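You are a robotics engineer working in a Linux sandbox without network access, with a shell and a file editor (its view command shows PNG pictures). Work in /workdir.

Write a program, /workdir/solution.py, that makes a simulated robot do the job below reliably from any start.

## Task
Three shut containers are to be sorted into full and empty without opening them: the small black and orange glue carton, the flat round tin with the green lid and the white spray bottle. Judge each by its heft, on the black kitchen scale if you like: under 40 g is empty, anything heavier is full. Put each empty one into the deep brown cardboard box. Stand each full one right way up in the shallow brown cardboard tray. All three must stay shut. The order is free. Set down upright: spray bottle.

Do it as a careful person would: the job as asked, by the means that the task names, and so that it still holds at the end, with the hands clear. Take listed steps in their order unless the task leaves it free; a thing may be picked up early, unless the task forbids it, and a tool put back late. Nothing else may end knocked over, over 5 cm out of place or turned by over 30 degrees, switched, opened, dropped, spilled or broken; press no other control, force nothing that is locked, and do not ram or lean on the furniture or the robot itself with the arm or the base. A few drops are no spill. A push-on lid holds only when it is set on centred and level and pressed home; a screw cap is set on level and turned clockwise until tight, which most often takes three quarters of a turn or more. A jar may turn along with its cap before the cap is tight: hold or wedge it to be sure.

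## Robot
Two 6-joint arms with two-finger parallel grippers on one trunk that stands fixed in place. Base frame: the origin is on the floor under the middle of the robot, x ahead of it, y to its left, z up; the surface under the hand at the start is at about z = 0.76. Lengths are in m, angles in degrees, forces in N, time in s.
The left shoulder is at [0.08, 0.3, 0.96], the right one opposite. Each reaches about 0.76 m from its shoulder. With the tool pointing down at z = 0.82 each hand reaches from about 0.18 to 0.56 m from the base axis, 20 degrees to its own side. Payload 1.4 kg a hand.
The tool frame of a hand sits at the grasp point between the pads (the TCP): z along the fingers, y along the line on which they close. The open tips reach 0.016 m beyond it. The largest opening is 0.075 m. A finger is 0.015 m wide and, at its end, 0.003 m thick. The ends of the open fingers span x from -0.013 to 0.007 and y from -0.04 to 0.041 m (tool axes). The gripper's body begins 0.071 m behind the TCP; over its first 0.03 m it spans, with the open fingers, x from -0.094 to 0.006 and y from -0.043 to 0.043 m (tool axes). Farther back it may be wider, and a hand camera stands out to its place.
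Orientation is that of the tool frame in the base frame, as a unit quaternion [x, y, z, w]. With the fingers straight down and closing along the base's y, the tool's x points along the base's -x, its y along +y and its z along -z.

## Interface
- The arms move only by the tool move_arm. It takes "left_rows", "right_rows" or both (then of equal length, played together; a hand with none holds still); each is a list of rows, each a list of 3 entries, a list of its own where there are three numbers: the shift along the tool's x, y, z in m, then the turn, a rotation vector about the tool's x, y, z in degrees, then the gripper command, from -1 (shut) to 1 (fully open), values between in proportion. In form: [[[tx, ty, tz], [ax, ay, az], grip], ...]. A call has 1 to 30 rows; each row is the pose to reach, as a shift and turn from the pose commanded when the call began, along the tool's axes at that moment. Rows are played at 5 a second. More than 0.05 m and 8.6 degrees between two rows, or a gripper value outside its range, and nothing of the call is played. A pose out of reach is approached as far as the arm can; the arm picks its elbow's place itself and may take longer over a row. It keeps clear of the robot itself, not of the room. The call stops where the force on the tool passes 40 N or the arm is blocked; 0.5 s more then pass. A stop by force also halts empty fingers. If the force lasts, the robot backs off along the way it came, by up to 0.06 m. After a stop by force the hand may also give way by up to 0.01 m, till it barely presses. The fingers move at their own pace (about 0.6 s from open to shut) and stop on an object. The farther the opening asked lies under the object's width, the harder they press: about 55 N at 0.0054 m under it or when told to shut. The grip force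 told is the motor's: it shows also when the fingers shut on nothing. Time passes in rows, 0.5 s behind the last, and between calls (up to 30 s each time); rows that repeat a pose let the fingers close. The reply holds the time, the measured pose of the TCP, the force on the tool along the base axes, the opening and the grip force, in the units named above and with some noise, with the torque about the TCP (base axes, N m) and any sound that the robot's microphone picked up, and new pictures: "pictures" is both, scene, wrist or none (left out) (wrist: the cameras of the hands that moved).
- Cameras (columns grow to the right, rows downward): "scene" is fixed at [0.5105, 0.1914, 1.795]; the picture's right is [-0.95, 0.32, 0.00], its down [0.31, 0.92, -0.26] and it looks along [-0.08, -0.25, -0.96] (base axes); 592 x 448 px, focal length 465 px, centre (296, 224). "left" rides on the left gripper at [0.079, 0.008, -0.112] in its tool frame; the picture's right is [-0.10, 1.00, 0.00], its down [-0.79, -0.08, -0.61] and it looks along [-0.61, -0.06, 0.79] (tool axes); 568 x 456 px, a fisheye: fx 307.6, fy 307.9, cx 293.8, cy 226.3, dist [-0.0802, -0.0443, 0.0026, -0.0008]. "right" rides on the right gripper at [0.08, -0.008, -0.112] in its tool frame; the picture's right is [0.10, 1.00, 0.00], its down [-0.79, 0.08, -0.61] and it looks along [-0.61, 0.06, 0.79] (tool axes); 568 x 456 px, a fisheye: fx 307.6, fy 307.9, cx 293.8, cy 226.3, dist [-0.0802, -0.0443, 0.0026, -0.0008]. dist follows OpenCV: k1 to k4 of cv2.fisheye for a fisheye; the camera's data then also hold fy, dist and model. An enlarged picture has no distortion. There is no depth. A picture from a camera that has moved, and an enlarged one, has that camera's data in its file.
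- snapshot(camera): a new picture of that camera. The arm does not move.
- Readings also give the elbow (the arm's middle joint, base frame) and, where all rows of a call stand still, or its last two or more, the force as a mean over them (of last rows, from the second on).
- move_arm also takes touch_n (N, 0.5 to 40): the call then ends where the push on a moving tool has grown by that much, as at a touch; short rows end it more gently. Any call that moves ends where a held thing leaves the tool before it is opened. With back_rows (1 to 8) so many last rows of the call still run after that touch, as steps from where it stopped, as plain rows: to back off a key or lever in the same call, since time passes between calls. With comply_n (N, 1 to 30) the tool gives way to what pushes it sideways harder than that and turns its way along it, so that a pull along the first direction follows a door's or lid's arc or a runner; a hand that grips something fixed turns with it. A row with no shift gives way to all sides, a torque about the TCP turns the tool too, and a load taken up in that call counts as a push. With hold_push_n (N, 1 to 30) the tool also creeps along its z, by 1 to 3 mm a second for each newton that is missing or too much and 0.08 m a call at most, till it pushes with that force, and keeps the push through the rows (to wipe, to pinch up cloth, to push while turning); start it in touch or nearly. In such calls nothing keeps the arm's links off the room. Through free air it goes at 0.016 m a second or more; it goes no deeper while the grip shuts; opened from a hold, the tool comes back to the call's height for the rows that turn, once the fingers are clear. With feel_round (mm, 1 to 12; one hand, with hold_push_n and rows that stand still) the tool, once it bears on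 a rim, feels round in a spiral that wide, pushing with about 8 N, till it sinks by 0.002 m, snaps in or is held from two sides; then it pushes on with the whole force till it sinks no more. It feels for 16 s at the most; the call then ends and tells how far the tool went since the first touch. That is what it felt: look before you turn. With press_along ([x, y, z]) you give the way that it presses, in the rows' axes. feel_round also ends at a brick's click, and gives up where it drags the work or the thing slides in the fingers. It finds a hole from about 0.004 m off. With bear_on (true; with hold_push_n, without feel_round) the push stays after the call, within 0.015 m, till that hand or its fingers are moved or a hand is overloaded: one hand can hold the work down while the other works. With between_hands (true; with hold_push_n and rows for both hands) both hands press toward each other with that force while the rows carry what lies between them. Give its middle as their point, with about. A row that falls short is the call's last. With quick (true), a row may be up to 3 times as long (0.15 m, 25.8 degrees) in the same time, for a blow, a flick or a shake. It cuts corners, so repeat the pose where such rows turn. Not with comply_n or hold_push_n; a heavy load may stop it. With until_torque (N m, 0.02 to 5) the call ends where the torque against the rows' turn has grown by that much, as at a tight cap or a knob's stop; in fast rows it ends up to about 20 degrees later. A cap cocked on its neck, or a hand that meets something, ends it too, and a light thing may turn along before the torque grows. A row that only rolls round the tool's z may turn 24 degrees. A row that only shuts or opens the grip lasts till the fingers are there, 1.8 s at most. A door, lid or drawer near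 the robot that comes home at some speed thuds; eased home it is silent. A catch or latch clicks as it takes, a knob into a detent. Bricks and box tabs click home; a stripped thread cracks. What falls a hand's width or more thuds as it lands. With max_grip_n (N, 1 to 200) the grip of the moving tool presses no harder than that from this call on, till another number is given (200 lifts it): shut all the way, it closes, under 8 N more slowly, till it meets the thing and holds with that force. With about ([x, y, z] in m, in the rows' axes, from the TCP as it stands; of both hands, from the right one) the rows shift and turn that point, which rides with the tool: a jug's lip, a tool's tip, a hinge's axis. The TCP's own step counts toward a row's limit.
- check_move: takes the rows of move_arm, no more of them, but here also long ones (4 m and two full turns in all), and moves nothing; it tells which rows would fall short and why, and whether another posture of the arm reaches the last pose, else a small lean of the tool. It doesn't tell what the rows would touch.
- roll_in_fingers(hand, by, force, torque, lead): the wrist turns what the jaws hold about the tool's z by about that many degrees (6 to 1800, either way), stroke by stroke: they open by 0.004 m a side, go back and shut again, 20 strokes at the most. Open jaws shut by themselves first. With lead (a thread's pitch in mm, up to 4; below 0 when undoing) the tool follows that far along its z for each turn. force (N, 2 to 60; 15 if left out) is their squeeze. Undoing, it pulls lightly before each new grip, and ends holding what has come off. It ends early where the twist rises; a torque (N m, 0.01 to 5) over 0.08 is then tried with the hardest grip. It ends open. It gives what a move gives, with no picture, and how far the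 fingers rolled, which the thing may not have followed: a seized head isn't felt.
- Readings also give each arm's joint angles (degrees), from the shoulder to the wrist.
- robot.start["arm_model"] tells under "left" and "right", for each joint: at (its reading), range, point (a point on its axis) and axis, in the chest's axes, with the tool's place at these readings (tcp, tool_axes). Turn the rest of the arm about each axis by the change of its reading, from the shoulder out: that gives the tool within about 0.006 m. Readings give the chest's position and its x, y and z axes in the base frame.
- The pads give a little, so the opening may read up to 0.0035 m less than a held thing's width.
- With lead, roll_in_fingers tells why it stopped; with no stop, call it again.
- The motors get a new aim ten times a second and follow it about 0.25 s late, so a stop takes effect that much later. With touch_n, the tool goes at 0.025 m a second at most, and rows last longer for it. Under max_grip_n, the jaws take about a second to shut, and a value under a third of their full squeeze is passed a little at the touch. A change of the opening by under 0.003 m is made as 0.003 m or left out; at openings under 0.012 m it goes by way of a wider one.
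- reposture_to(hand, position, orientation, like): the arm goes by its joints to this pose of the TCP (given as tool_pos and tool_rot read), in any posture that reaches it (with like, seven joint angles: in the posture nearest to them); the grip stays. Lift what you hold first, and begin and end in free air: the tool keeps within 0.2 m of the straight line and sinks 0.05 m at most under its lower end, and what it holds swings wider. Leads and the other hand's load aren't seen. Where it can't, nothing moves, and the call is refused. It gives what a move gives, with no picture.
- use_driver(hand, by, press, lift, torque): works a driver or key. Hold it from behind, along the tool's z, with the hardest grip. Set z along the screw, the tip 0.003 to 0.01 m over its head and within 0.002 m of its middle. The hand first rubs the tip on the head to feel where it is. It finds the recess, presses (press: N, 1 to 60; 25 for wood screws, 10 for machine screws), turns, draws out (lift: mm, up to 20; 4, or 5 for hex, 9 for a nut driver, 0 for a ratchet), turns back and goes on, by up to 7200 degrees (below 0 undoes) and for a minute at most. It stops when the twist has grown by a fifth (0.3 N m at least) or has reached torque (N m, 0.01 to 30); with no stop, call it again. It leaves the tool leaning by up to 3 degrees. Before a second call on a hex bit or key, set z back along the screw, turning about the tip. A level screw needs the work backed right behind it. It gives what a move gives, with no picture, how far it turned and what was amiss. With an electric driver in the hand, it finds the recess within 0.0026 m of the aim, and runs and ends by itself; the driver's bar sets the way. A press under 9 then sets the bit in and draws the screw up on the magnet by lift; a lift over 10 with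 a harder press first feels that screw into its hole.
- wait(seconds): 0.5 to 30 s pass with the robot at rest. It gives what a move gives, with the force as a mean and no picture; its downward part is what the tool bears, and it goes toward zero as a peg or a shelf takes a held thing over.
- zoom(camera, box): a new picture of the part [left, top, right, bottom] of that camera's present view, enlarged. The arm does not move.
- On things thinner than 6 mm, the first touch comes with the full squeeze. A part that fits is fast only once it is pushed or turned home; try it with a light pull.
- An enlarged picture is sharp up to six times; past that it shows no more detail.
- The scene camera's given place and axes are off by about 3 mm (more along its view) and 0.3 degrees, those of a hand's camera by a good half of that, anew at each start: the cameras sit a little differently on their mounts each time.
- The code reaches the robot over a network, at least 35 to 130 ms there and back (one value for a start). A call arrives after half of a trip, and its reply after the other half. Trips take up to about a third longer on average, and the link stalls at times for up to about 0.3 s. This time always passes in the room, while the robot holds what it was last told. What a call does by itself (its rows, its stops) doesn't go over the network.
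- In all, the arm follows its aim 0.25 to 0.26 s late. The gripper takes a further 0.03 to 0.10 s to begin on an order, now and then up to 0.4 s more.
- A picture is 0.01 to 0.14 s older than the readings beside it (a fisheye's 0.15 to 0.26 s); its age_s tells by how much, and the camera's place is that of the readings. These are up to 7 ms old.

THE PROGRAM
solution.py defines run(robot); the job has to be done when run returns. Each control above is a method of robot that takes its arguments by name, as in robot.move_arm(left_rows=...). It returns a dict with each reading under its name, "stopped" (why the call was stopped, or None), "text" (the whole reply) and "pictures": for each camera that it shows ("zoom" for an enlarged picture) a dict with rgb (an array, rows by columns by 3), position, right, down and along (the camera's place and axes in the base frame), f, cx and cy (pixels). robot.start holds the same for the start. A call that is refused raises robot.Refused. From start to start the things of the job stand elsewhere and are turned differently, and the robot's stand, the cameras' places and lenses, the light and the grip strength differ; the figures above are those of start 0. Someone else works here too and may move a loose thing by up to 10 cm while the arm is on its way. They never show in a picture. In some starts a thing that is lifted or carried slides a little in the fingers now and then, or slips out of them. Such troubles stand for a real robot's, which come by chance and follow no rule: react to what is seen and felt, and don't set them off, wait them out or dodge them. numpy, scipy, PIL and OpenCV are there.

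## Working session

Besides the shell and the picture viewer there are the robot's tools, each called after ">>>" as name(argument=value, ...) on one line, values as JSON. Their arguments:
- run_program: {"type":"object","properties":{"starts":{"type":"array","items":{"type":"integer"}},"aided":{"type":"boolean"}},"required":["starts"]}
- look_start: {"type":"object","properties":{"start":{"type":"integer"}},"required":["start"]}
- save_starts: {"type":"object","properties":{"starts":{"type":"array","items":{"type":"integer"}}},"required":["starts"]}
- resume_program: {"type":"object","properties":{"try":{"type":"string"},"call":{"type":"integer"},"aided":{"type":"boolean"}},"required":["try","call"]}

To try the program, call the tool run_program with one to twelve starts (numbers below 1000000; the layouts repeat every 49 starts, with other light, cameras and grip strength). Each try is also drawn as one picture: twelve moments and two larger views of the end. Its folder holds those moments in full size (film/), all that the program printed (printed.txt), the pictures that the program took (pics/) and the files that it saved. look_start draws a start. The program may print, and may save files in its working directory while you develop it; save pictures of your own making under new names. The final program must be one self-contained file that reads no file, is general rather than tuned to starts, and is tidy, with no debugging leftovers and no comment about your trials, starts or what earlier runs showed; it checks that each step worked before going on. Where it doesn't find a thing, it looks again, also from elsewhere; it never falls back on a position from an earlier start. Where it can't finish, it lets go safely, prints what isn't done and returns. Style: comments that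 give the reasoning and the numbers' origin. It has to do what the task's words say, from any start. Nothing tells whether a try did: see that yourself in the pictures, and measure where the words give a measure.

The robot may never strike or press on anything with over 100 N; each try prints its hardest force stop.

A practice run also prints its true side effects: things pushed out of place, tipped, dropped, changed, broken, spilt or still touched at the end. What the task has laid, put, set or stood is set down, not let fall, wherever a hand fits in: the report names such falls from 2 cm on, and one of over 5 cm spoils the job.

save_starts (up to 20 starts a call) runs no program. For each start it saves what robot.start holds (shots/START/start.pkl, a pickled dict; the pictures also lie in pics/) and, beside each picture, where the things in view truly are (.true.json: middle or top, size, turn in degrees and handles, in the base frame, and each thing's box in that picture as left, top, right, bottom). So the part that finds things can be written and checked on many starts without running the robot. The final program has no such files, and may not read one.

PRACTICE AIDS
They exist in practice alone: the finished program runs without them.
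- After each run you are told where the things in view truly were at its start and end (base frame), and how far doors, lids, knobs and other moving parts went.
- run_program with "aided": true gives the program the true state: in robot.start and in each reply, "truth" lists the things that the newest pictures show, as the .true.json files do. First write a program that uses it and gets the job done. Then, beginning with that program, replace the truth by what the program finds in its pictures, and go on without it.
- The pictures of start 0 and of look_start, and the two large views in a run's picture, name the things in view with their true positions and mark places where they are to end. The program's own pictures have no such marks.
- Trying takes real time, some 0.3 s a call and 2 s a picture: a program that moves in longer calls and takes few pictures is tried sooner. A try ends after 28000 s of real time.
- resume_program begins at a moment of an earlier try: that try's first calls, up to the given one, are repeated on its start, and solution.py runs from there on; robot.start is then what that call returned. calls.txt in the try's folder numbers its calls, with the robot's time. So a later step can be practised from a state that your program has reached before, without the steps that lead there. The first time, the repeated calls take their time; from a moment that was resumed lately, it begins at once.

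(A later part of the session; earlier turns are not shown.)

```bash
cd /workdir; cat src/00_head.py src/10_shapes.py src/20_vision.py
```

```text
"""Sort a glue carton, a tin and a spray bottle into full (tray) and empty (deep box).

The scene camera finds the things. The hand cameras correct the arms' readings against those
things and check each one again just before the hand closes on it or sets it down. A thing is
hefted as it is lifted; what is too light for the arm to feel is weighed on the scale. Every
move is planned against the known shapes, and the job goes on from a fresh look after each step,
so a thing that was moved or has slipped is simply found and taken again.

Lengths are in m, forces in N and angles in radians unless a name or comment says otherwise.
"""
import copy
import functools
import itertools

import cv2
import numpy as np
from scipy.ndimage import minimum_filter1d
from scipy.spatial import ConvexHull
from scipy.spatial.transform import Rotation

TABLE = 0.76                      # height of the table top, from the robot's description
EMPTY_BELOW = 40                  # grams, from the task
UP = np.array([0.0, 0.0, 1.0])
rad = np.radians
norm = np.linalg.norm


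def turn(axis, angle):
    """Rotation matrices about the axis 0, 1 or 2 (x, y, z) for an angle or an array of them."""
    angle = np.asarray(angle, float)
    i, j = (axis + 1) % 3, (axis + 2) % 3
    matrix = np.zeros(angle.shape + (3, 3))
    matrix[..., axis, axis] = 1
    matrix[..., i, i] = matrix[..., j, j] = np.cos(angle)
    matrix[..., j, i] = np.sin(angle)
    matrix[..., i, j] = -np.sin(angle)
    return matrix


def rotation(vector):
    return Rotation.from_rotvec(vector).as_matrix()


def rotation_vector(matrix):
    return Rotation.from_matrix(matrix).as_rotvec()


def wrap(angle):
    return (angle + np.pi) % (2 * np.pi) - np.pi


def unit(vectors):
    vectors = np.asarray(vectors, float)
    return vectors / (norm(vectors, axis=-1, keepdims=True) + 1e-12)


# ---------------------------------------------------------------------------------------------
# Shapes. Their sizes were measured on enlarged pictures of the things.
# ---------------------------------------------------------------------------------------------

# How the colour changes on crossing an edge inwards, as (brightness, red over green, green over
# blue). Such steps survive changes of light far better than the colours themselves.
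ANY_STEP = np.zeros(3)
GREENER = unit([0, -1, -0.2])
BLACKER = unit([-0.5, -1, -0.4])
WHITER = unit([1, -0.5, -0.4])
BRIGHTER = unit([1, 0, 0])
MORE_ORANGE = unit([1, 1, 1])
# Bounds on the same three numbers, wide enough for shade, glare and the cameras' colour casts.
BROWN = ([0, 0.15, 0.3], [9, 1, 1.1])
ORANGE = ([4, 0.22, 0.15], [9, 9, 9])
NOT_RED = ([0, -9, -9], [9, 0.12, 9])
WHITE = ([4.9, -0.25, -0.25], [9, 0.25, 0.3])
GREY = ([0, -0.3, -0.3], [5.1, 0.3, 0.35])


def oblong(x0, x1, y0, y1, z):
    return np.array([[x0, y0, z], [x1, y0, z], [x1, y1, z], [x0, y1, z]], float)


def block(x0, x1, y0, y1, z0, z1):
    return np.vstack([oblong(x0, x1, y0, y1, z0), oblong(x0, x1, y0, y1, z1)])


def ring(half_x, half_y, z, corner=None, count=24):
    """A level ellipse or, given a corner radius, a rounded oblong; counter-clockwise."""
    angle = (np.arange(count) + 0.5) * 2 * np.pi / count
    way = np.c_[np.cos(angle), np.sin(angle)]
    half = np.array([half_x, half_y])
    flat = way * half if corner is None else np.sign(way) * (half - corner) + way * corner
    return np.c_[flat, np.full(count, z)]


def round_part(*radii_and_heights, count=24):
    return np.vstack([ring(r, r, z, count=count) for r, z in radii_and_heights])


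def inside_by(hull, points):
    """How far points lie inside a convex outline on the table."""
    return -np.max([a * points[..., 0] + b * points[..., 1] + c for a, b, c in hull], axis=0)


def along_segments(starts, ends, inward, step, spacing):
    """Edge samples as rows of: point, stretch of edge it stands for, way inwards, colour step."""
    counts = np.maximum(1, np.round(norm(ends - starts, axis=1) / spacing)).astype(int)
    which = np.repeat(np.arange(len(starts)), counts)
    place = np.arange(counts.sum()) - np.repeat(np.cumsum(counts) - counts, counts) + 0.5
    stretch = ((ends - starts) / counts[:, None])[which]
    return np.stack([starts[which] + stretch * place[:, None], stretch, inward[which],
                     np.tile(step, (len(which), 1))], axis=1)


def outline(corners, step=ANY_STEP, spacing=0.005):
    """Edge samples of a level, counter-clockwise polygon."""
    corners = np.asarray(corners, float)
    ends = np.roll(corners, -1, axis=0)
    return along_segments(corners, ends, unit(np.cross(UP, ends - corners)), step, spacing)


class Part:
    """A convex piece of a thing. With a colour step, its silhouette is looked for in pictures."""

    def __init__(self, corners, step=None):
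        hull = ConvexHull(corners)
        self.corners, self.step, self.facets = corners, step, hull.equations
        self.planes = np.unique(hull.equations.round(6), axis=0)
        self.seams = np.array([(i, j, *np.delete(hull.simplices[i], k))
                               for i, row in enumerate(hull.neighbors)
                               for k, j in enumerate(row) if i < j])

    def silhouette(self, eye):
        faces_eye = self.facets @ np.append(eye, 1) > 0
        seams = self.seams[faces_eye[self.seams[:, 0]] != faces_eye[self.seams[:, 1]]]
        starts, ends = self.corners[seams[:, 2]], self.corners[seams[:, 3]]
        inward = unit(self.corners.mean(axis=0) - (starts + ends) / 2)
        return along_segments(starts, ends, inward, self.step, 0.005)

    def distance(self, points):
        """Signed distance; near corners it errs on the safe, small side."""
        return (self.planes[:, :3] @ points.T + self.planes[:, 3:]).max(axis=0)

    def hides(self, points, eye):
        """Whether more than 2 mm of this part lie between each point and the eye."""
        height = points @ self.planes[:, :3].T + self.planes[:, 3] + 0.0004
        slope = unit(eye - points) @ self.planes[:, :3].T + 1e-12
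        enter = np.where(slope < 0, -height / slope, 0).max(axis=1).clip(0)
        leave = np.where(slope > 0, -height / slope, np.inf).min(axis=1)
        return np.minimum(leave, norm(eye - points, axis=1)) > enter + 0.002


class Shape:
    """What a thing looks like. The first part of a fixture is what things stand on.

    marks: painted or creased edges. plan: the level outlines by which it is first spotted.
    tints: oblongs on it, each with the least and the most that its colour can be.
    """

    def __init__(self, parts, marks=(), plan=(), period=0, tints=()):
        self.parts, self.marks, self.plan, self.tints = parts, list(marks), plan, tints
        self.period = rad(period)             # the turn after which it looks the same again
        self.corners = np.vstack([part.corners for part in parts])
        self.height = self.corners[:, 2].max()
        self.radius = norm(self.corners[:, :2], axis=1).max()
        seams = np.vstack([part.corners[part.seams[:, 2:]] for part in parts])
        skin = np.vstack([self.corners, along_segments(*seams.swapaxes(0, 1), seams[:, 0], ANY_STEP, 0.015)[:, 0]])
        self.skin = skin[np.unique(np.round(skin / 0.018), axis=0, return_index=True)[1]]


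def open_box(a, b, height):
    """A cardboard box with half sides a and b, 3 mm walls and a floor 4 mm over the table."""
    walls = [(-a, a, -b, 0.003 - b), (-a, a, b - 0.003, b),
             (-a, 0.003 - a, -b, b), (a - 0.003, a, -b, b)]
    parts = [Part(block(-a, a, -b, b, 0, FLOOR))] + [Part(block(*wall, 0, height)) for wall in walls]
    rim, floor, foot = (outline(oblong(inset - a, a - inset, inset - b, b - inset, z), spacing=0.01)
                        for inset, z in ((0.0015, height), (0.003, FLOOR), (0, 0)))
    return Shape(parts, [rim, floor, foot], rim, 180, [(oblong(-0.09, 0.09, -0.04, 0.04, height), BROWN)])


def carton_shape():
    label = outline([(-0.047, 0.0034, 0.026), (-0.039, -0.008, 0.026), (0.033, -0.008, 0.026),
                     (0.033, 0.0147, 0.026), (-0.039, 0.0147, 0.026)], MORE_ORANGE)
    bar = outline(oblong(-0.055, -0.0485, -0.014, 0.014, 0.026), BRIGHTER)
    body = Part(block(-0.059, 0.059, -0.017, 0.017, 0, 0.026), BLACKER)
    tabs = [Part(np.array([(x, side * (y + thick), z) for x, y in ((-0.059, 0.016), (-0.073, 0.019))
                           for thick in (0, 0.001) for z in (0.001, 0.025)])) for side in (1, -1)]
    top = outline(oblong(-0.059, 0.059, -0.017, 0.017, 0.026), BLACKER, 0.008)
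    tints = [(oblong(-0.035, 0.03, -0.006, 0.013, 0.026), ORANGE), (oblong(0.037, 0.057, -0.014, 0.014, 0.026), NOT_RED)]
    return Shape([body] + tabs, [label, bar], np.vstack([top, label, bar]), 360, tints)


def tin_shape():
    lid = Part(round_part((0.0325, 0.009), (0.0325, 0.016), (0.0305, 0.019), count=32), GREENER)
    body = Part(round_part((0.029, 0), (0.029, 0.009), count=12))
    return Shape([lid, body], [], outline(ring(0.032, 0.032, 0.016, count=32), GREENER), 0,
                 [(oblong(-0.02, 0.02, -0.02, 0.02, 0.019), NOT_RED)])


def bottle_shape():
    """The neck's axis is the origin, and the nozzle points along -x."""
    body = np.vstack([ring(0.053, 0.029, 0.003), ring(0.053, 0.029, 0.1), ring(0.04, 0.025, 0.135),
                      ring(0.013, 0.013, 0.185)])
    parts = [Part(body, ANY_STEP),
             Part(round_part((0.013, 0.185), (0.013, 0.207), count=12), ANY_STEP),
             Part(round_part((0.0162, 0.207), (0.0162, 0.227), count=12), GREENER),
             Part(round_part((0.0105, 0.227), (0.0105, 0.238), count=8)),
             Part(np.vstack([block(-0.044, 0.041, -0.0115, 0.0115, 0.238, 0.255),
                             oblong(-0.043, 0.029, -0.0115, 0.0115, 0.27)]), ANY_STEP),
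             Part(block(0.028, 0.041, -0.0115, 0.0115, 0.227, 0.238)),
             Part(block(-0.058, -0.044, -0.008, 0.008, 0.252, 0.267), GREENER),
             Part(block(-0.046, -0.032, -0.007, 0.007, 0.2, 0.24))]
    plan = [outline(oblong(-0.044, 0.036, -0.0115, 0.0115, 0.267), WHITER, 0.008),
            outline(oblong(-0.058, -0.044, -0.008, 0.008, 0.267), GREENER, 0.003)]
    tints = [(oblong(-0.036, 0.024, -0.006, 0.006, 0.27), WHITE), (oblong(-0.054, -0.048, -0.004, 0.004, 0.267), NOT_RED)]
    return Shape(parts, [], np.vstack(plan), 360, tints)


def scale_shape():
    """The display is on the -x side, and the tare button beside it."""
    slab = Part(np.vstack([ring(0.11, 0.085, z, corner=0.02) for z in (0.003, 0.018)]), BLACKER)
    button = Part(block(-0.096, -0.076, -0.065, -0.045, 0.018, 0.022))
    display = outline(oblong(DISPLAY_X - 0.012, DISPLAY_X + 0.012, -0.03, 0.03, 0.018), BRIGHTER)
    top = outline(ring(0.11, 0.085, 0.018, corner=0.02, count=8), BLACKER, 0.012)
    return Shape([slab, button], [display], np.vstack([top, display]), 360,
                 [(oblong(-0.06, 0.09, -0.07, 0.07, 0.018), GREY)])


FLOOR = 0.004
DISPLAY_X = -0.086
SHAPES = {"box": open_box(0.1175, 0.0625, 0.085), "tray": open_box(0.122, 0.067, 0.025),
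          "scale": scale_shape(), "bottle": bottle_shape(), "carton": carton_shape(),
          "tin": tin_shape()}


class Thing:
    """A shape at a place: the middle of its underside, and its turn about the vertical."""

    def __init__(self, name, place, yaw, shape=None):
        self.name, self.shape = name, shape or SHAPES[name]
        self.place, self.yaw = np.array(place, float), float(yaw)
        self.axes = turn(2, self.yaw)

    def moved(self, shift=0.0, spin=0.0):
        return Thing(self.name, self.place + shift, self.yaw + spin, self.shape)

    def local(self, points):
        return (points - self.place) @ self.axes

    def world(self, points):
        return np.asarray(points) @ self.axes.T + self.place

    def distance(self, points, bare=False):
        """Signed distances to the thing (`bare`: without its floor); beyond 8 cm a lower bound."""
        x, y, z = np.moveaxis(points - self.place, -1, 0)
        result = np.maximum(np.sqrt(x * x + y * y) - self.shape.radius, z - self.shape.height)
        near = result < 0.08
        if near.any():
            local = self.local(points[near])
            result[near] = np.min([part.distance(local) for part in self.shape.parts[bare:]], axis=0)
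        return result

    def overlaps(self, other):
        """Whether the two would stand on the same ground, by more than a measuring error."""
        ground = ConvexHull(self.world(self.shape.corners)[:, :2]).equations
        return inside_by(ground, np.vstack([other.world(other.shape.skin), other.place])).max() > 0.008

    def hides(self, points, eye):
        points, eye = self.local(points), self.local(eye)
        return np.any([part.hides(points, eye) for part in self.shape.parts], axis=0)

    def edges(self, eye):
        """The edge samples (see along_segments) to be expected from that eye, in the base frame."""
        rows = np.vstack(self.shape.marks + [part.silhouette(self.local(eye))
                                             for part in self.shape.parts if part.step is not None])
        rows[:, :3] = rows[:, :3] @ self.axes.T
        rows[:, 0] += self.place
        return rows


# ---------------------------------------------------------------------------------------------
# Seeing
# ---------------------------------------------------------------------------------------------

def step_strength(change, step):
    """How well a change of colour fits the expected step: its size, less where it runs against."""
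    size = norm(change, axis=-1)
    return np.where(np.any(step, axis=-1), (size + (change * step).sum(axis=-1)) / 2, size)


def sample(image, pixels):
    """Bilinear samples at an array of (column, row); a pixel's middle is at +0.5."""
    if not pixels.size:
        return np.zeros(pixels.shape[:-1] + image.shape[2:])
    grid = (pixels.reshape(len(pixels), -1, 2) - 0.5).astype(np.float32)
    values = cv2.remap(image, grid[..., 0], grid[..., 1], cv2.INTER_LINEAR)
    return values.reshape(pixels.shape[:-1] + image.shape[2:])


class View:
    """A picture with its camera. `usable` is 0 where the robot or the lens's rim is in the way."""

    def __init__(self, picture):
        self.rgb = picture["rgb"]
        self.eye = np.array(picture["position"], float)
        self.axes = rotation(rotation_vector(
            np.array([picture["right"], picture["down"], picture["along"]]).T))
        self.focal = np.array([picture["f"], picture.get("fy", picture["f"])])
        self.centre = np.array([picture["cx"], picture["cy"]])
        self.fisheye = picture.get("dist")
        # Logarithms turn a shadow into a plain offset of the brightness; the 8 tames dark grain.
        log = np.log(cv2.GaussianBlur(self.rgb.astype(np.float32), (0, 0), 0.7) + 8)
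        self.colour = np.dstack([log.mean(axis=-1), 2 * (log[..., 0] - log[..., 1]),
                                 1.5 * (log[..., 1] - log[..., 2])])
        self.usable = np.zeros(self.rgb.shape[:2], np.float32)
        self.usable[3:-3, 3:-3] = 1
        if self.fisheye is not None:
            rows, columns = np.indices(self.usable.shape)
            off_axis = np.hypot(columns - self.centre[0], rows - self.centre[1])
            self.usable[off_axis > 0.88 * self.focal[0]] = 0

    def project(self, points):
        seen = (np.asarray(points) - self.eye) @ self.axes
        if self.fisheye is None:
            return self.centre + self.focal * seen[..., :2] / np.maximum(seen[..., 2:], 1e-3)
        aside = norm(seen[..., :2], axis=-1, keepdims=True) + 1e-12
        angle = np.minimum(np.arctan2(aside, seen[..., 2:]), 1.25)  # the lens model folds back later
        bent = angle * np.polyval([*self.fisheye[::-1], 1], angle ** 2)
        return self.centre + self.focal * seen[..., :2] * bent / aside

    def shift(self, change, pivot):
        """Move the camera: a rotation vector about the pivot, then a shift."""
        spin = rotation(change[:3])
        self.eye, self.axes = pivot + spin @ (self.eye - pivot) + change[3:], spin @ self.axes

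    def block_out(self, corners):
        """Mark what a convex body covers as unusable (its chords are sampled, as they bend)."""
        chords = corners[:, None, None] + (corners[None, :, None] - corners[:, None, None]) \
            * np.linspace(0, 1, 5)[:, None]
        hull = cv2.convexHull(self.project(chords.reshape(-1, 3)).astype(np.int32))
        cv2.fillConvexPoly(self.usable, hull, 0)

    def shows(self, points, things=()):
        shown = sample(self.usable, self.project(points)) > 0.5
        for thing in things:
            shown &= ~thing.hides(points, self.eye)
        return shown

    def normals(self, edges):
        """Pixels, inward normals and lengths in the picture of these edge samples."""
        pixels = self.project(edges[:, 0])
        along = self.project(edges[:, 0] + edges[:, 1]) - pixels
        normal = unit(along[:, ::-1] * [-1, 1])
        inward = self.project(edges[:, 0] + 0.001 * edges[:, 2]) - pixels
        normal[(normal * inward).sum(axis=1) < 0] *= -1
        return pixels, normal, norm(along, axis=1)

    def nearest_edges(self, pixels, normal, steps, reach):
        """Offset along each normal of the best edge within reach, and its clearness (0 to 1)."""
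        offsets = np.arange(-reach - 1, reach + 1.01, 0.5)
        line = pixels[:, None] + normal[:, None] * offsets[:, None]
        sideways = normal[:, None, ::-1] * [-1, 1]
        profile = sum(sample(self.colour, line + k * sideways) for k in (-1.5, 0, 1.5)) / 3
        strength = step_strength((profile[:, 4:] - profile[:, :-4]) / 2, steps[:, None])
        offsets = offsets[2:-2]
        # The root keeps a strong edge nearby from drawing the match off a fair one right here.
        peak = strength >= np.maximum(np.roll(strength, 1, axis=1), np.roll(strength, -1, axis=1))
        peak[:, [0, -1]] = False
        best = (peak * np.sqrt(strength.clip(0)) * np.exp(-(offsets / reach) ** 2)).argmax(axis=1)
        found = np.take_along_axis(strength * peak, best[:, None], axis=1)[:, 0]
        return offsets[best], np.clip((found - GRAIN) / (CLEAR_EDGE - GRAIN), 0, 1)


GRAIN, CLEAR_EDGE = 0.015, 0.06    # change of log colour per pixel: the table's grain, a real edge
CELL = 0.0025                      # cell of the search grid: about one pixel of the scene camera


def edge_map(slopes, direction, step):
    """Where a picture has an edge whose inside lies in that direction (0 to 1, a cell's leeway)."""
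    cos, sin = np.cos(direction), np.sin(direction)
    across = step_strength(cos * slopes[0] + sin * slopes[1], step)
    along = norm(cos * slopes[1] - sin * slopes[0], axis=-1)
    return cv2.dilate(np.clip((across - along) / CLEAR_EDGE, 0, 1).astype(np.float32), np.ones((2, 2)))


def candidates(view, name, shape, level, area, count):
    """The best places for a shape standing at that level within (x0, x1, y0, y1).

    Redrawn as if seen from straight above at the height of the shape's plan, the picture shows
    that plan in its true size wherever it is, so only place and turn have to be tried.
    """
    pad = int(shape.radius / CELL) + 2
    xs, ys = (np.arange(low - pad * CELL, high + pad * CELL, CELL) for low, high in (area[:2], area[2:]))
    grid = np.stack(np.meshgrid(xs, ys, level + shape.plan[0, 0, 2], indexing="ij"), axis=-1)[:, :, 0]
    pixels = view.project(grid)
    pitch = norm(pixels[len(xs) // 2, 1:] - pixels[len(xs) // 2, :-1], axis=-1).mean()
    flat = sample(cv2.GaussianBlur(view.colour, (0, 0), max(0.1, 0.4 * pitch)), pixels)
    usable = cv2.erode(sample(view.usable, pixels), np.ones((3, 3))) > 0.9
    slopes, maps = np.gradient(flat, axis=(0, 1)), {}
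    yaws = np.arange(0, shape.period + 1e-9, 2 * CELL / shape.radius)
    best = np.zeros((len(xs) - 2 * pad, len(ys) - 2 * pad), np.float32)
    best_yaw = best.copy()
    for yaw in yaws:
        score = np.zeros_like(best)
        for point, _, inward, step in shape.plan:
            sector = round((np.arctan2(inward[1], inward[0]) + yaw) * 8 / np.pi) % 16
            if (sector, *step) not in maps:
                # What is out of sight counts as a faint edge: neither for nor against the place.
                maps[(sector, *step)] = np.where(usable, edge_map(slopes, sector * np.pi / 8, step),
                                                 np.float32(0.25))
            i, j = np.round((turn(2, yaw) @ point)[:2] / CELL).astype(int) + pad
            score += maps[(sector, *step)][i:i + score.shape[0], j:j + score.shape[1]]
        best_yaw[score > best] = yaw
        best = np.maximum(best, score)
    found = []
    for _ in range(count):
        i, j = np.unravel_index(best.argmax(), best.shape)
        place = (xs[i + pad] - CELL / 2, ys[j + pad] - CELL / 2, level)  # dilation adds half a cell
        found.append((best[i, j] / len(shape.plan), Thing(name, place, best_yaw[i, j], shape)))
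        best[max(0, i - 5):i + 6, max(0, j - 5):j + 6] = 0
    return found


def visible_edges(view, thing, others):
    """The thing's edges that this view should show, and what share of them all that is."""
    edges = thing.edges(view.eye)
    edges = edges[~thing.hides(edges[:, 0], view.eye)]
    shown = view.shows(edges[:, 0], [other for other in others if other.name != thing.name])
    length = norm(edges[:, 1], axis=1)
    return edges[shown], length[shown].sum() / (length.sum() + 1e-9)


def fit(view, things, leeways, others, reaches, camera=None):
    """Move things, and the camera if it has a prior, until their edges lie on the picture's.

    leeways: for each thing, how far off its place may be. reaches: the search width in pixels of
    each round. camera: (pivot, covariance, change made so far) of the camera's pose.
    Returns the fitted things, the camera's whole change and the covariance of that.
    """
    pivot, covariance, change = camera or (view.eye, np.eye(6) * 1e-12, np.zeros(6))
    state = np.r_[change, np.zeros(3 * len(things))]
    prior = np.diag(np.r_[np.zeros(6), np.outer(leeways, [1, 1, 6]).ravel() ** -2.0])
    prior[:6, :6] = np.linalg.inv(covariance)
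    fitted, information = list(things), prior
    for reach in reaches:
        rows, offsets, weights = [], [], []
        for k, thing in enumerate(fitted):
            edges = visible_edges(view, thing, others)[0]
            if len(edges) < 4:
                continue
            pixels, normal, length = view.normals(edges)
            offset, clear = view.nearest_edges(pixels, normal, edges[:, 3], reach)
            pull = np.stack([((view.project(edges[:, 0] + nudge) - pixels) * normal).sum(axis=1) / 1e-5
                             for nudge in np.eye(3) * 1e-5], axis=1)
            row = np.zeros((len(edges), len(state)))
            row[:, :3], row[:, 3:6] = np.cross(pull, edges[:, 0] - pivot), -pull
            row[:, 6 + 3 * k:9 + 3 * k] = np.c_[pull[:, :2], np.cross(edges[:, 0] - thing.place, pull)[:, 2]]
            rows.append(row)
            offsets.append(offset)
            weights.append(clear * length / 10)       # ten pixels of edge count as one measurement
        if not rows:
            break
        rows, offsets, weights = np.vstack(rows), np.concatenate(offsets), np.concatenate(weights)
        step = np.zeros(len(state))
        for _ in range(4):                            # edges that fit badly lose their say
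            trust = weights / (1 + ((offsets - rows @ step) / (0.3 + reach / 4)) ** 2)
            information = rows.T @ (rows * trust[:, None]) + prior
            step = np.linalg.solve(information, rows.T @ (trust * offsets) - prior @ state)
        state += step
        view.shift(step[:6], pivot)
        pivot = pivot + step[3:6]
        fitted = [thing.moved(np.append(delta[:2], 0), delta[2] * (thing.shape.period > 0))
                  for thing, delta in zip(things, state[6:].reshape(-1, 3))]
    return fitted, state[:6], np.linalg.inv(information)[:6, :6]


def support(view, thing, others):
    """The share of the thing's visible edges that the picture bears out, and the share visible."""
    edges, share = visible_edges(view, thing, others)
    if len(edges) < 4:
        return 0.0, 0.0
    pixels, normal, length = view.normals(edges)
    # The shapes are good to about 1.5 mm, which is several pixels from close by.
    leeway = max(1.0, 0.0015 * view.focal[0] / norm(edges[:, 0] - view.eye, axis=1).mean())
    offset, clear = view.nearest_edges(pixels, normal, edges[:, 3], 2 * leeway)
    return np.average(clear * (abs(offset) <= leeway), weights=length + 1e-9), share


def tint(view, thing, corners, others):
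    """The colour of an oblong on the thing, or None if most of it is out of sight."""
    shares = np.array(list(itertools.product(np.linspace(0, 1, 7), repeat=2)))
    points = thing.world(corners[0] + shares @ (corners[[1, 3]] - corners[0]))
    shown = view.shows(points, [other for other in others if other.name != thing.name])
    return np.median(sample(view.colour, view.project(points[shown])), axis=0) if shown.mean() > 0.5 else None


def tints_fit(view, thing, others):
    """False if a patch of the thing is in view and has the wrong colour."""
    return all((colour := tint(view, thing, corners, others)) is None or np.all((colour > least) & (colour < most))
               for corners, (least, most) in thing.shape.tints)
```

```bash
cd /workdir; cat src/25_display.py src/30_arm.py
```

```text
# The display's characters, traced from enlarged pictures: 10 rows of 7 cells, ink from 0 to 9.
GLYPHS = {
    "0": "0477740 3763683 6710286 7710177 7700178 7700178 7710177 6720286 3764682 0377730",
    "1": "0267400 4667400 4237400 0037400 0037400 0037400 0037400 0037400 2357633 6777777",
    "2": "1477751 4753685 4510187 0000386 0002772 0037730 0376200 3761000 6754444 6777777",
    "3": "0478751 4863685 3510286 0000384 0037840 0025773 0000187 5610188 5864686 1477751",
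    "4": "0003760 0016760 0055660 0262660 0540660 3610660 6533773 5666776 0000660 0000660",
    "5": "3778884 4843331 5820000 5835530 5877884 3310287 0000078 4500187 5864784 1577740",
    "6": "0266651 2663574 4620121 6612310 6666773 6631376 6610067 5610177 3753575 0367741",
    "7": "5666676 3333476 0000472 0002750 0005610 0037400 0056100 0265000 0374000 0463000",
    "8": "1578751 5842585 6710286 4731484 0587850 3753584 7710187 7710188 5742586 1577751",
    "9": "1467740 4753673 6610176 6600177 5720377 2676677 0132177 2310275 4754772 1567620",
    "g": "1688467 5952598 8810188 8800078 8810188 6941498 2898588 0121088 4851496 1688861",
}


def right_way_round(view, scale, others):
    """The slab looks alike from both ends. The display is at the pale one, else at the hidden one."""
    def paleness(scale):
        slab, display = (tint(view, scale, oblong(x - 0.009, x + 0.009, -0.027, 0.027, 0.018), others)
                         for x in (DISPLAY_X + 0.03, DISPLAY_X))
        # The display is some 2.5 times as bright as the slab. If in doubt, a scale faces its user.
        return (0.35 if slab is None or display is None else display[0] - slab[0]) + 0.05 * np.cos(scale.yaw)
    return max(scale, scale.moved(spin=np.pi), key=paleness)


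def glyphs_shown(view, scale):
    """The characters on the display from left to right, each as ink in 10 rows of 7 cells."""
    cell = 0.0002
    down, right = np.mgrid[-0.0114:0.0114:cell, -0.0294:0.0294:cell]
    spots = np.stack([DISPLAY_X - down, -right, np.full(down.shape, 0.018)], axis=-1)
    if not view.shows(scale.world(spots[::20, ::20].reshape(-1, 3))).all():
        return []
    grey = sample(view.rgb.mean(axis=-1).astype(np.float32), view.project(scale.world(spots)))
    paper = cv2.morphologyEx(grey, cv2.MORPH_CLOSE, np.ones((25, 25)))    # wider than any stroke
    ink = 1 - grey / (paper + 1)
    ink = np.clip(ink / max(np.percentile(ink, 97), 0.1), 0, 1)
    _, _, boxes, _ = cv2.connectedComponentsWithStats((ink > 0.5).astype(np.uint8))
    # Real characters keep off the frame and cover more than 6 square mm.
    return [cv2.resize(ink[y:y + h, x:x + w], (7, 10), interpolation=cv2.INTER_AREA)
            for x, y, w, h, area in sorted(map(tuple, boxes[1:]))
            if area * cell ** 2 > 6e-6 and x > 0 and x + w < ink.shape[1]]


def read_display(view, scale):
    """Grams on the display, or None unless it clearly shows digits and a g."""
    text = ""
    for glyph in glyphs_shown(view, scale):
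        likeness, character = max(
            (np.corrcoef(glyph.ravel(), [int(c) for c in cells.replace(" ", "")])[0, 1], character)
            for character, cells in GLYPHS.items())
        text += character if likeness > 0.85 else "?"
    return int(text[:-1]) if text.endswith("g") and text[:-1].isdigit() else None


# ---------------------------------------------------------------------------------------------
# The arms. A "pose" is (x, y, z, heading, tilt) of the TCP: the fingers close along a level
# line and point down, leaning by the tilt towards the heading. A carried thing stays upright
# as long as the tilt stays the same.
# ---------------------------------------------------------------------------------------------

SIDES = {"left": 1, "right": -1}
# Link sizes, read off robot.start["arm_model"]. Of its seven joint angles the third never moves.
MOVING_JOINTS = [0, 1, 3, 4, 5, 6]
UPPER_ARM, FOREARM, WRIST_LINK = 0.264, np.array([0.245, 0, 0.06]), 0.074
WRIST_TO_TCP = np.array([0.044, 0, 0.1663])
# The joints' ranges, less room for the allowances below and for keeping off stretched postures.
JOINT_LOW, JOINT_HIGH = rad([-100, -60, 23, -76, 15, -113]), rad([100, 110, 168, 85, 165, 113])
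RESERVE = rad(3)                   # of that room, what a move may use up once it is under way
# Measured by holding a load and by approaching one pose from both sides.
STIFFNESS = np.array([80, 80, 80, 10, 10, 10.0])                   # N m per radian
FLEX = 0.001                       # m per N by which a loaded hand hangs lower than it is read
STICTION = rad([0.2, 0.65, 0.5, 0.5, 0.35, 0.3])
PARKED = rad([-55, -20, 60, 70, 90, 0])       # swung outwards and up, out of the scene camera's way
WIDE_OPEN = 0.075
BALL = unit([way for way in itertools.product((-1, 0, 1), repeat=3) if any(way)])
# How wrong the readings may be (standard deviations): joint offsets, the tool's turn and shift,
# the base's shift, and last a turn and a shift that hold only near the present posture.
ERROR_SIZES = np.r_[rad([1, 1, 1, 2, 2, 2]), rad([2] * 3), [0.008] * 3, [0.01] * 3,
                    rad([0.4] * 3), [0.002] * 3]


class Trouble(Exception):
    """A step did not go as planned; the job goes on from a fresh look."""


def arm_base(side):
    return np.array([0.06, 0.3 * side, 0.96])


def forward(side, joints):
    """TCP, tool axes, and points along the arm (shoulder, elbow, forearm's end, wrist, its motor)."""
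    q = np.moveaxis(joints, -1, 0)
    plane = turn(2, -side * q[0])
    shoulder = arm_base(side) + 0.02 * plane[..., 0]
    elbow = shoulder + UPPER_ARM * (plane @ turn(1, q[1]))[..., 2]
    forearm = plane @ turn(1, q[1] + q[2] - np.pi / 2)
    knuckle, link = elbow + forearm @ FOREARM, forearm @ turn(1, q[3])
    wrist = knuckle + WRIST_LINK * link[..., 0]
    axes = link @ turn(2, side * (q[4] - np.pi / 2)) @ turn(0, -side * q[5]) @ turn(1, np.pi / 2)
    points = np.stack([shoulder, elbow, knuckle, wrist, wrist + 0.045 * link[..., 2]], axis=-2)
    return wrist + axes @ WRIST_TO_TCP, axes, points


def inverse(side, tcp, axes):
    """Joint angles for TCP places and tool axes, elbow up.

    Where the arm is up to a centimetre too short it reaches as far as it can; beyond that, NaN.
    """
    wrist = tcp - axes @ WRIST_TO_TCP - arm_base(side)
    swing = np.arctan2(wrist[..., 1], wrist[..., 0])
    local = turn(2, -swing) @ axes
    yaw = np.arcsin(local[..., 1, 2].clip(-1, 1))
    pitch = np.arctan2(-local[..., 2, 2], local[..., 0, 2])
    rest = turn(2, -yaw) @ turn(1, -pitch) @ local
    out = np.hypot(wrist[..., 0], wrist[..., 1]) - 0.02 - WRIST_LINK * np.cos(pitch)
    up = wrist[..., 2] + WRIST_LINK * np.sin(pitch)
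    fore = norm(FOREARM)
    cosine = (out ** 2 + up ** 2 - UPPER_ARM ** 2 - fore ** 2) / (2 * UPPER_ARM * fore)
    bend = np.where(np.hypot(out, up) < UPPER_ARM + fore + 0.01, np.arccos(cosine.clip(-1, 0.99)), np.nan)
    shoulder = np.arctan2(out, up) - np.arctan2(fore * np.sin(bend), UPPER_ARM + fore * np.cos(bend))
    elbow = bend + np.arctan2(FOREARM[2], FOREARM[0])
    return np.stack([-side * swing, shoulder, elbow, pitch - shoulder - elbow + np.pi / 2,
                     np.pi / 2 + side * yaw, -side * np.arctan2(rest[..., 2, 1], rest[..., 1, 1])], axis=-1)


def pose_axes(poses):
    return turn(2, poses[..., 3]) @ turn(1, np.pi - poses[..., 4])


def raised(poses, by):
    return poses + np.multiply.outer(by, [0, 0, 1, 0, 0])


def finger_outline(gap):
    """Corners of both fingers in the tool frame: three-cornered plates that thicken to the root."""
    levels = [(0.016, -0.013, 0.003), (0, -0.027, 0.008), (-0.025, -0.05, 0.015), (-0.05, -0.095, 0.028)]
    return [np.array([(x, side * (gap / 2 + y), z) for z, back, thick in levels
                      for x in (0.007, back) for y in (0, thick)]) for side in (1, -1)]


@functools.cache
def hand_balls(gap):
    """The hand as balls (x, y, z, radius) in the tool frame, sized from pictures of it."""
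    balls = []
    for z, back, thick in [(0.0145, -0.013, 0.003), (0.007, -0.021, 0.006), (-0.002, -0.029, 0.009),
                           (-0.013, -0.039, 0.012), (-0.026, -0.051, 0.016), (-0.042, -0.08, 0.026)]:
        r = thick / 2
        for x in np.linspace(0.007 - r, back + r, 2 + int((0.007 - back) / (0.005 + thick))):
            balls += [(x, side * (gap / 2 + r), z, r) for side in (1, -1)]
    balls += [(x, y, -0.066, 0.012) for x in np.linspace(-0.084, -0.004, 6)
              for y in np.linspace(-0.036, 0.036, 5)]                                   # racks
    balls += [(x, y, -0.093, 0.022) for x in (-0.074, -0.044, -0.014) for y in (-0.022, 0, 0.022)]
    balls += [(-0.044, 0, z, 0.035) for z in (-0.12, -0.145)]                           # wrist
    balls += [(x, 0, -0.125, 0.012) for x in (0.01, 0.03, 0.05)] + [(0.085, 0, -0.12, 0.026)]  # camera
    return np.array(balls)


class Arm:
    """One arm: its readings, what is known of their errors, and moves that allow for soft joints."""

    def __init__(self, robot, name):
        self.robot, self.name, self.side = robot, name, SIDES[name]
        self.errors, self.doubt = np.zeros(21), np.diag(ERROR_SIZES ** 2)
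        self.looked_from = None        # joints at the last look with the hand's camera
        self.grasp = None              # how it holds a thing, if it does
        self.way_out = None            # a pose to back off to, while the hand is at a thing
        self.load = 0.0                # the weight that the commands allow for
        self.trim = np.zeros(6)        # and what they add to that, learnt on the way
        self.grip = 1.0
        self.note(robot.start)
        self.command, self.lead = self.joints, np.zeros(6)

    def note(self, reply):
        self.joints = rad(np.array(reply[self.name + "_joint angles"])[MOVING_JOINTS])
        self.tcp = np.array(reply[self.name + "_tool_pos"])
        self.axes = Rotation.from_quat(reply[self.name + "_tool_rot"]).as_matrix()
        self.gap = reply[self.name + "_finger_gap"]
        exact = inverse(self.side, self.tcp, self.axes)     # the pose is read finer than the angles
        if np.all(abs(exact - self.joints) < rad(0.3)):
            self.joints = exact

    def truly(self, joints, errors=None):
        """Where the TCP, the tool's axes and the arm really are at these readings."""
        e = self.errors if errors is None else errors
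        tcp, axes, points = forward(self.side, joints + e[:6])
        shift = e[12:15] + e[18:] - FLEX * self.load * UP
        return tcp + axes @ e[9:12] + shift, axes @ rotation(e[6:9] + e[15:18]), points + shift

    def joints_for(self, poses, slack=0.0):
        """The readings at which the hand really is in these poses; NaN where it can't be."""
        e, slack = self.errors, max(slack, RESERVE if self.grasp else 0.0)
        axes = pose_axes(poses) @ rotation(e[6:9] + e[15:18]).T
        shift = e[12:15] + e[18:] - FLEX * self.load * UP
        joints = inverse(self.side, poses[..., :3] - shift - axes @ e[9:12], axes) - e[:6]
        within = np.all((joints > JOINT_LOW - slack) & (joints < JOINT_HIGH + slack), axis=-1, keepdims=True)
        return np.where(within, joints, np.nan)

    def pose(self):
        tcp, axes, _ = self.truly(self.joints)
        heading = np.arctan2(-axes[0, 1], axes[1, 1])
        return np.r_[tcp, heading, np.arctan2(axes[:, 2] @ turn(2, heading)[:, 0], -axes[2, 2])]

    def bodies(self, whole):
        """Corners of the convex pieces that cover the hand in pictures, or the `whole` arm."""
        tcp, axes, links = self.truly(self.joints)
        pieces = [*finger_outline(self.gap), block(-0.097, 0.009, -0.048, 0.048, -0.1, -0.056)]
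        pieces = [tcp + (corners + 0.003 * unit(corners - corners.mean(axis=0))) @ axes.T for corners in pieces]
        if whole:
            rods = [(*links[k:k + 2], 0.055) for k in range(4)]
            rods += [(links[3], tcp + axes @ [-0.044, 0, -0.09], 0.05),
                     (tcp + axes @ [0, 0, -0.125], tcp + axes @ [0.09, 0, -0.12], 0.026)]
            pieces += [np.vstack([a + radius * BALL, b + radius * BALL]) for a, b, radius in rods]
        return pieces

    def expect(self):
        """Before a look: how the errors act on the hand's pose here, and that pose's covariance."""
        if self.looked_from is not None:
            # The local errors fade over some 30 degrees of joint travel.
            kept = np.exp(-norm(self.joints - self.looked_from) / rad(30))
            fade = np.r_[np.ones(15), np.full(6, kept)]
            self.errors = self.errors * fade
            self.doubt = self.doubt * np.outer(fade, fade) + np.diag((1 - fade ** 2) * ERROR_SIZES ** 2)
        self.looked_from = self.joints
        tcp, axes, _ = self.truly(self.joints)
        nudged = [self.truly(self.joints, self.errors + nudge) for nudge in np.eye(21) * 1e-5]
        effect = np.array([np.r_[rotation_vector(a @ axes.T), p - tcp] for p, a, _ in nudged]).T / 1e-5
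        return effect, effect @ self.doubt @ effect.T

    def learn(self, effect, before, change, after):
        """Kalman update: a look has moved the hand's pose by `change` and shrunk its covariance."""
        gain = self.doubt @ effect.T @ np.linalg.inv(before)
        self.errors = self.errors + gain @ change
        self.doubt = self.doubt - gain @ (before - after) @ gain.T

    def sag(self, joints):
        """How far each joint gives under one newton hanging from the TCP."""
        height = forward(self.side, joints)[0][..., 2]
        lever = np.stack([forward(self.side, joints + nudge)[0][..., 2] - height
                          for nudge in np.eye(6) * 1e-5], axis=-1) / 1e-5
        return -lever / STIFFNESS

    def check(self, reply):
        """Note what a move has led to, and raise Trouble if it was stopped or the thing is gone."""
        self.note(reply)
        slipped = self.grasp and not self.holds()
        if slipped or reply["stopped"]:
            self.bear(0.0 if slipped else self.load)
            self.anchor(self.joints - self.load * self.sag(self.joints))      # a stop changes the command
            raise Trouble(f"the {self.grasp.held.name} has slipped out" if slipped
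                          else f"the {self.name} arm was {reply['stopped']}")

    def holds(self):
        return self.grasp is not None and self.gap > self.grasp.width / 2

    def bear(self, load):
        self.load, self.trim = load, np.zeros(6)

    def play(self, commands, strides):
        """Command a path in joint space at so many metres a row, starting and ending softly."""
        commands = np.vstack([self.command, commands])
        tcp, axes, _ = forward(self.side, commands)
        turned = norm(rotation_vector(axes[1:] @ np.swapaxes(axes[:-1], 1, 2)), axis=1)
        # 3.3 radians to the metre keep a 4 cm stride under the limit of 8.6 degrees a row.
        steps = np.maximum(norm(np.diff(tcp, axis=0), axis=1), turned / 3.3)
        way = np.r_[0, np.cumsum(steps / strides + 1e-9)]
        count = int(way[-1]) + 3
        pace = np.minimum(1, np.minimum(np.arange(1, count + 1), np.arange(count, 0, -1)) / 2.9)
        marks = np.r_[np.cumsum(pace) / pace.sum() * way[-1], way[-1]]
        stations = np.stack([np.interp(marks, way, angles) for angles in commands.T], axis=1)
        for part in np.array_split(stations, -(-len(stations) // 30)):
            origin, frame, _ = forward(self.side, self.command)
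            tcp, axes, _ = forward(self.side, part)
            rows = [[shift.tolist(), np.degrees(spin).tolist(), self.grip]
                    for shift, spin in zip((tcp - origin) @ frame, rotation_vector(frame.T @ axes))]
            reply = self.robot.move_arm(**{self.name + "_rows": rows})
            self.command = part[-1]
            self.check(reply)

    def creep(self, joints, learning=0.5):
        """One short step with a heavy thing in hand; what it misses by is made up in the next.

        Under 7 N the hand hangs some 8 cm and 15 degrees below its command. move_arm takes such a
        lag for a blockage and then lets the load sink, so these steps go by the joints instead.
        """
        friction = STICTION * (1 + 0.07 * self.load)          # it grows by half under 7 N
        self.lead = friction * np.clip((joints - self.joints) / rad(0.3), -1, 1)
        self.check(self.anchor(joints + self.lead + self.trim - self.load * self.sag(joints)))
        self.trim = self.trim + learning * (joints - self.joints)

    def follow(self, path, strides, trim=0.0):
        """Follow a joint path, leading each joint by its stiction."""
        path = np.atleast_2d(path)
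        if np.isnan(path).any():
            raise Trouble(f"the {self.name} arm can't reach along its way")
        if self.load:
            for joints in path:
                self.creep(joints)
                if norm(forward(self.side, joints)[0] - self.tcp) > 0.03:
                    self.bear(self.load)
                    raise Trouble(f"the {self.grasp.held.name} has met something")
        else:
            leans = [np.zeros(6)]
            for move in np.diff(np.vstack([self.joints, path]), axis=0):
                leans.append(np.clip(leans[-1] + move / rad(0.2), -1, 1))
            self.lead = STICTION * leans[-1]
            self.play(path + STICTION * leans[1:] + trim, strides)

    def heft(self):
        """The weight that hangs from the hand, judged by how far the joints have given way."""
        sag, given = self.sag(self.joints) / STICTION, (self.joints - self.command + self.lead) / STICTION
        return sag @ given / (sag @ sag)

    def relax(self):
        """Hand the load over to what it stands on, by drawing the command back to where the hand is."""
        steps = np.linspace(self.command, self.joints, 2 + int(self.load / 2))[1:]
        self.bear(0.0)
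        for joints in steps:
            self.check(self.anchor(joints))

    def way_to(self, start, end):
        """Poses on the straight line; the heading turns by way of the arm's own direction."""
        ends = np.array([start, end])
        share = np.linspace(0, 1, 2 + int(max(norm(end[:3] - start[:3]) / 0.012,
                                              abs(wrap(end[3] - start[3])) / 0.1)))
        poses = start + np.outer(share, end - start)
        bearing = np.arctan2(*(poses[:, :2] - arm_base(self.side)[:2]).T[::-1])
        poses[:, 3] = bearing + np.interp(share, [0, 1], wrap(ends[:, 3] - bearing[[0, -1]]))
        return poses

    def go(self, pose, stride, within=None, tries=3):
        """Go straight to a pose and, if asked, correct until the TCP is that near. Returns the miss."""
        path = self.joints_for(self.way_to(self.pose(), pose)[1:], RESERVE)
        self.follow(path, stride)
        trim = 0.0
        for _ in range(tries if within else 0):
            if norm(self.pose()[:3] - pose[:3]) < within:
                break
            trim = trim + 0.5 * (path[-1] - self.joints)
            self.follow(path[-1], stride, trim)
        return self.pose()[:3] - pose[:3]

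    def open(self, gap):
        self.grip = float(np.clip(2 * gap / WIDE_OPEN - 1, -1, 1))
        self.note(self.robot.move_arm(**{self.name + "_rows": [[[0, 0, 0], [0, 0, 0], self.grip]] * 2}))

    def shut(self, force):
        self.grip = -1.0
        self.note(self.robot.move_arm(**{self.name + "_rows": [[[0, 0, 0], [0, 0, 0], -1]] * 4},
                                      max_grip_n=force))

    def anchor(self, joints):
        """Give an absolute command; the relative rows after it then count from a known pose."""
        tcp, axes, _ = forward(self.side, joints)
        reply = self.robot.reposture_to(hand=self.name, position=tcp.tolist(),
                                        orientation=Rotation.from_matrix(axes).as_quat().tolist(),
                                        like=np.insert(np.degrees(joints), 2, 0).tolist())
        self.note(reply)
        self.command = joints
        return reply
```

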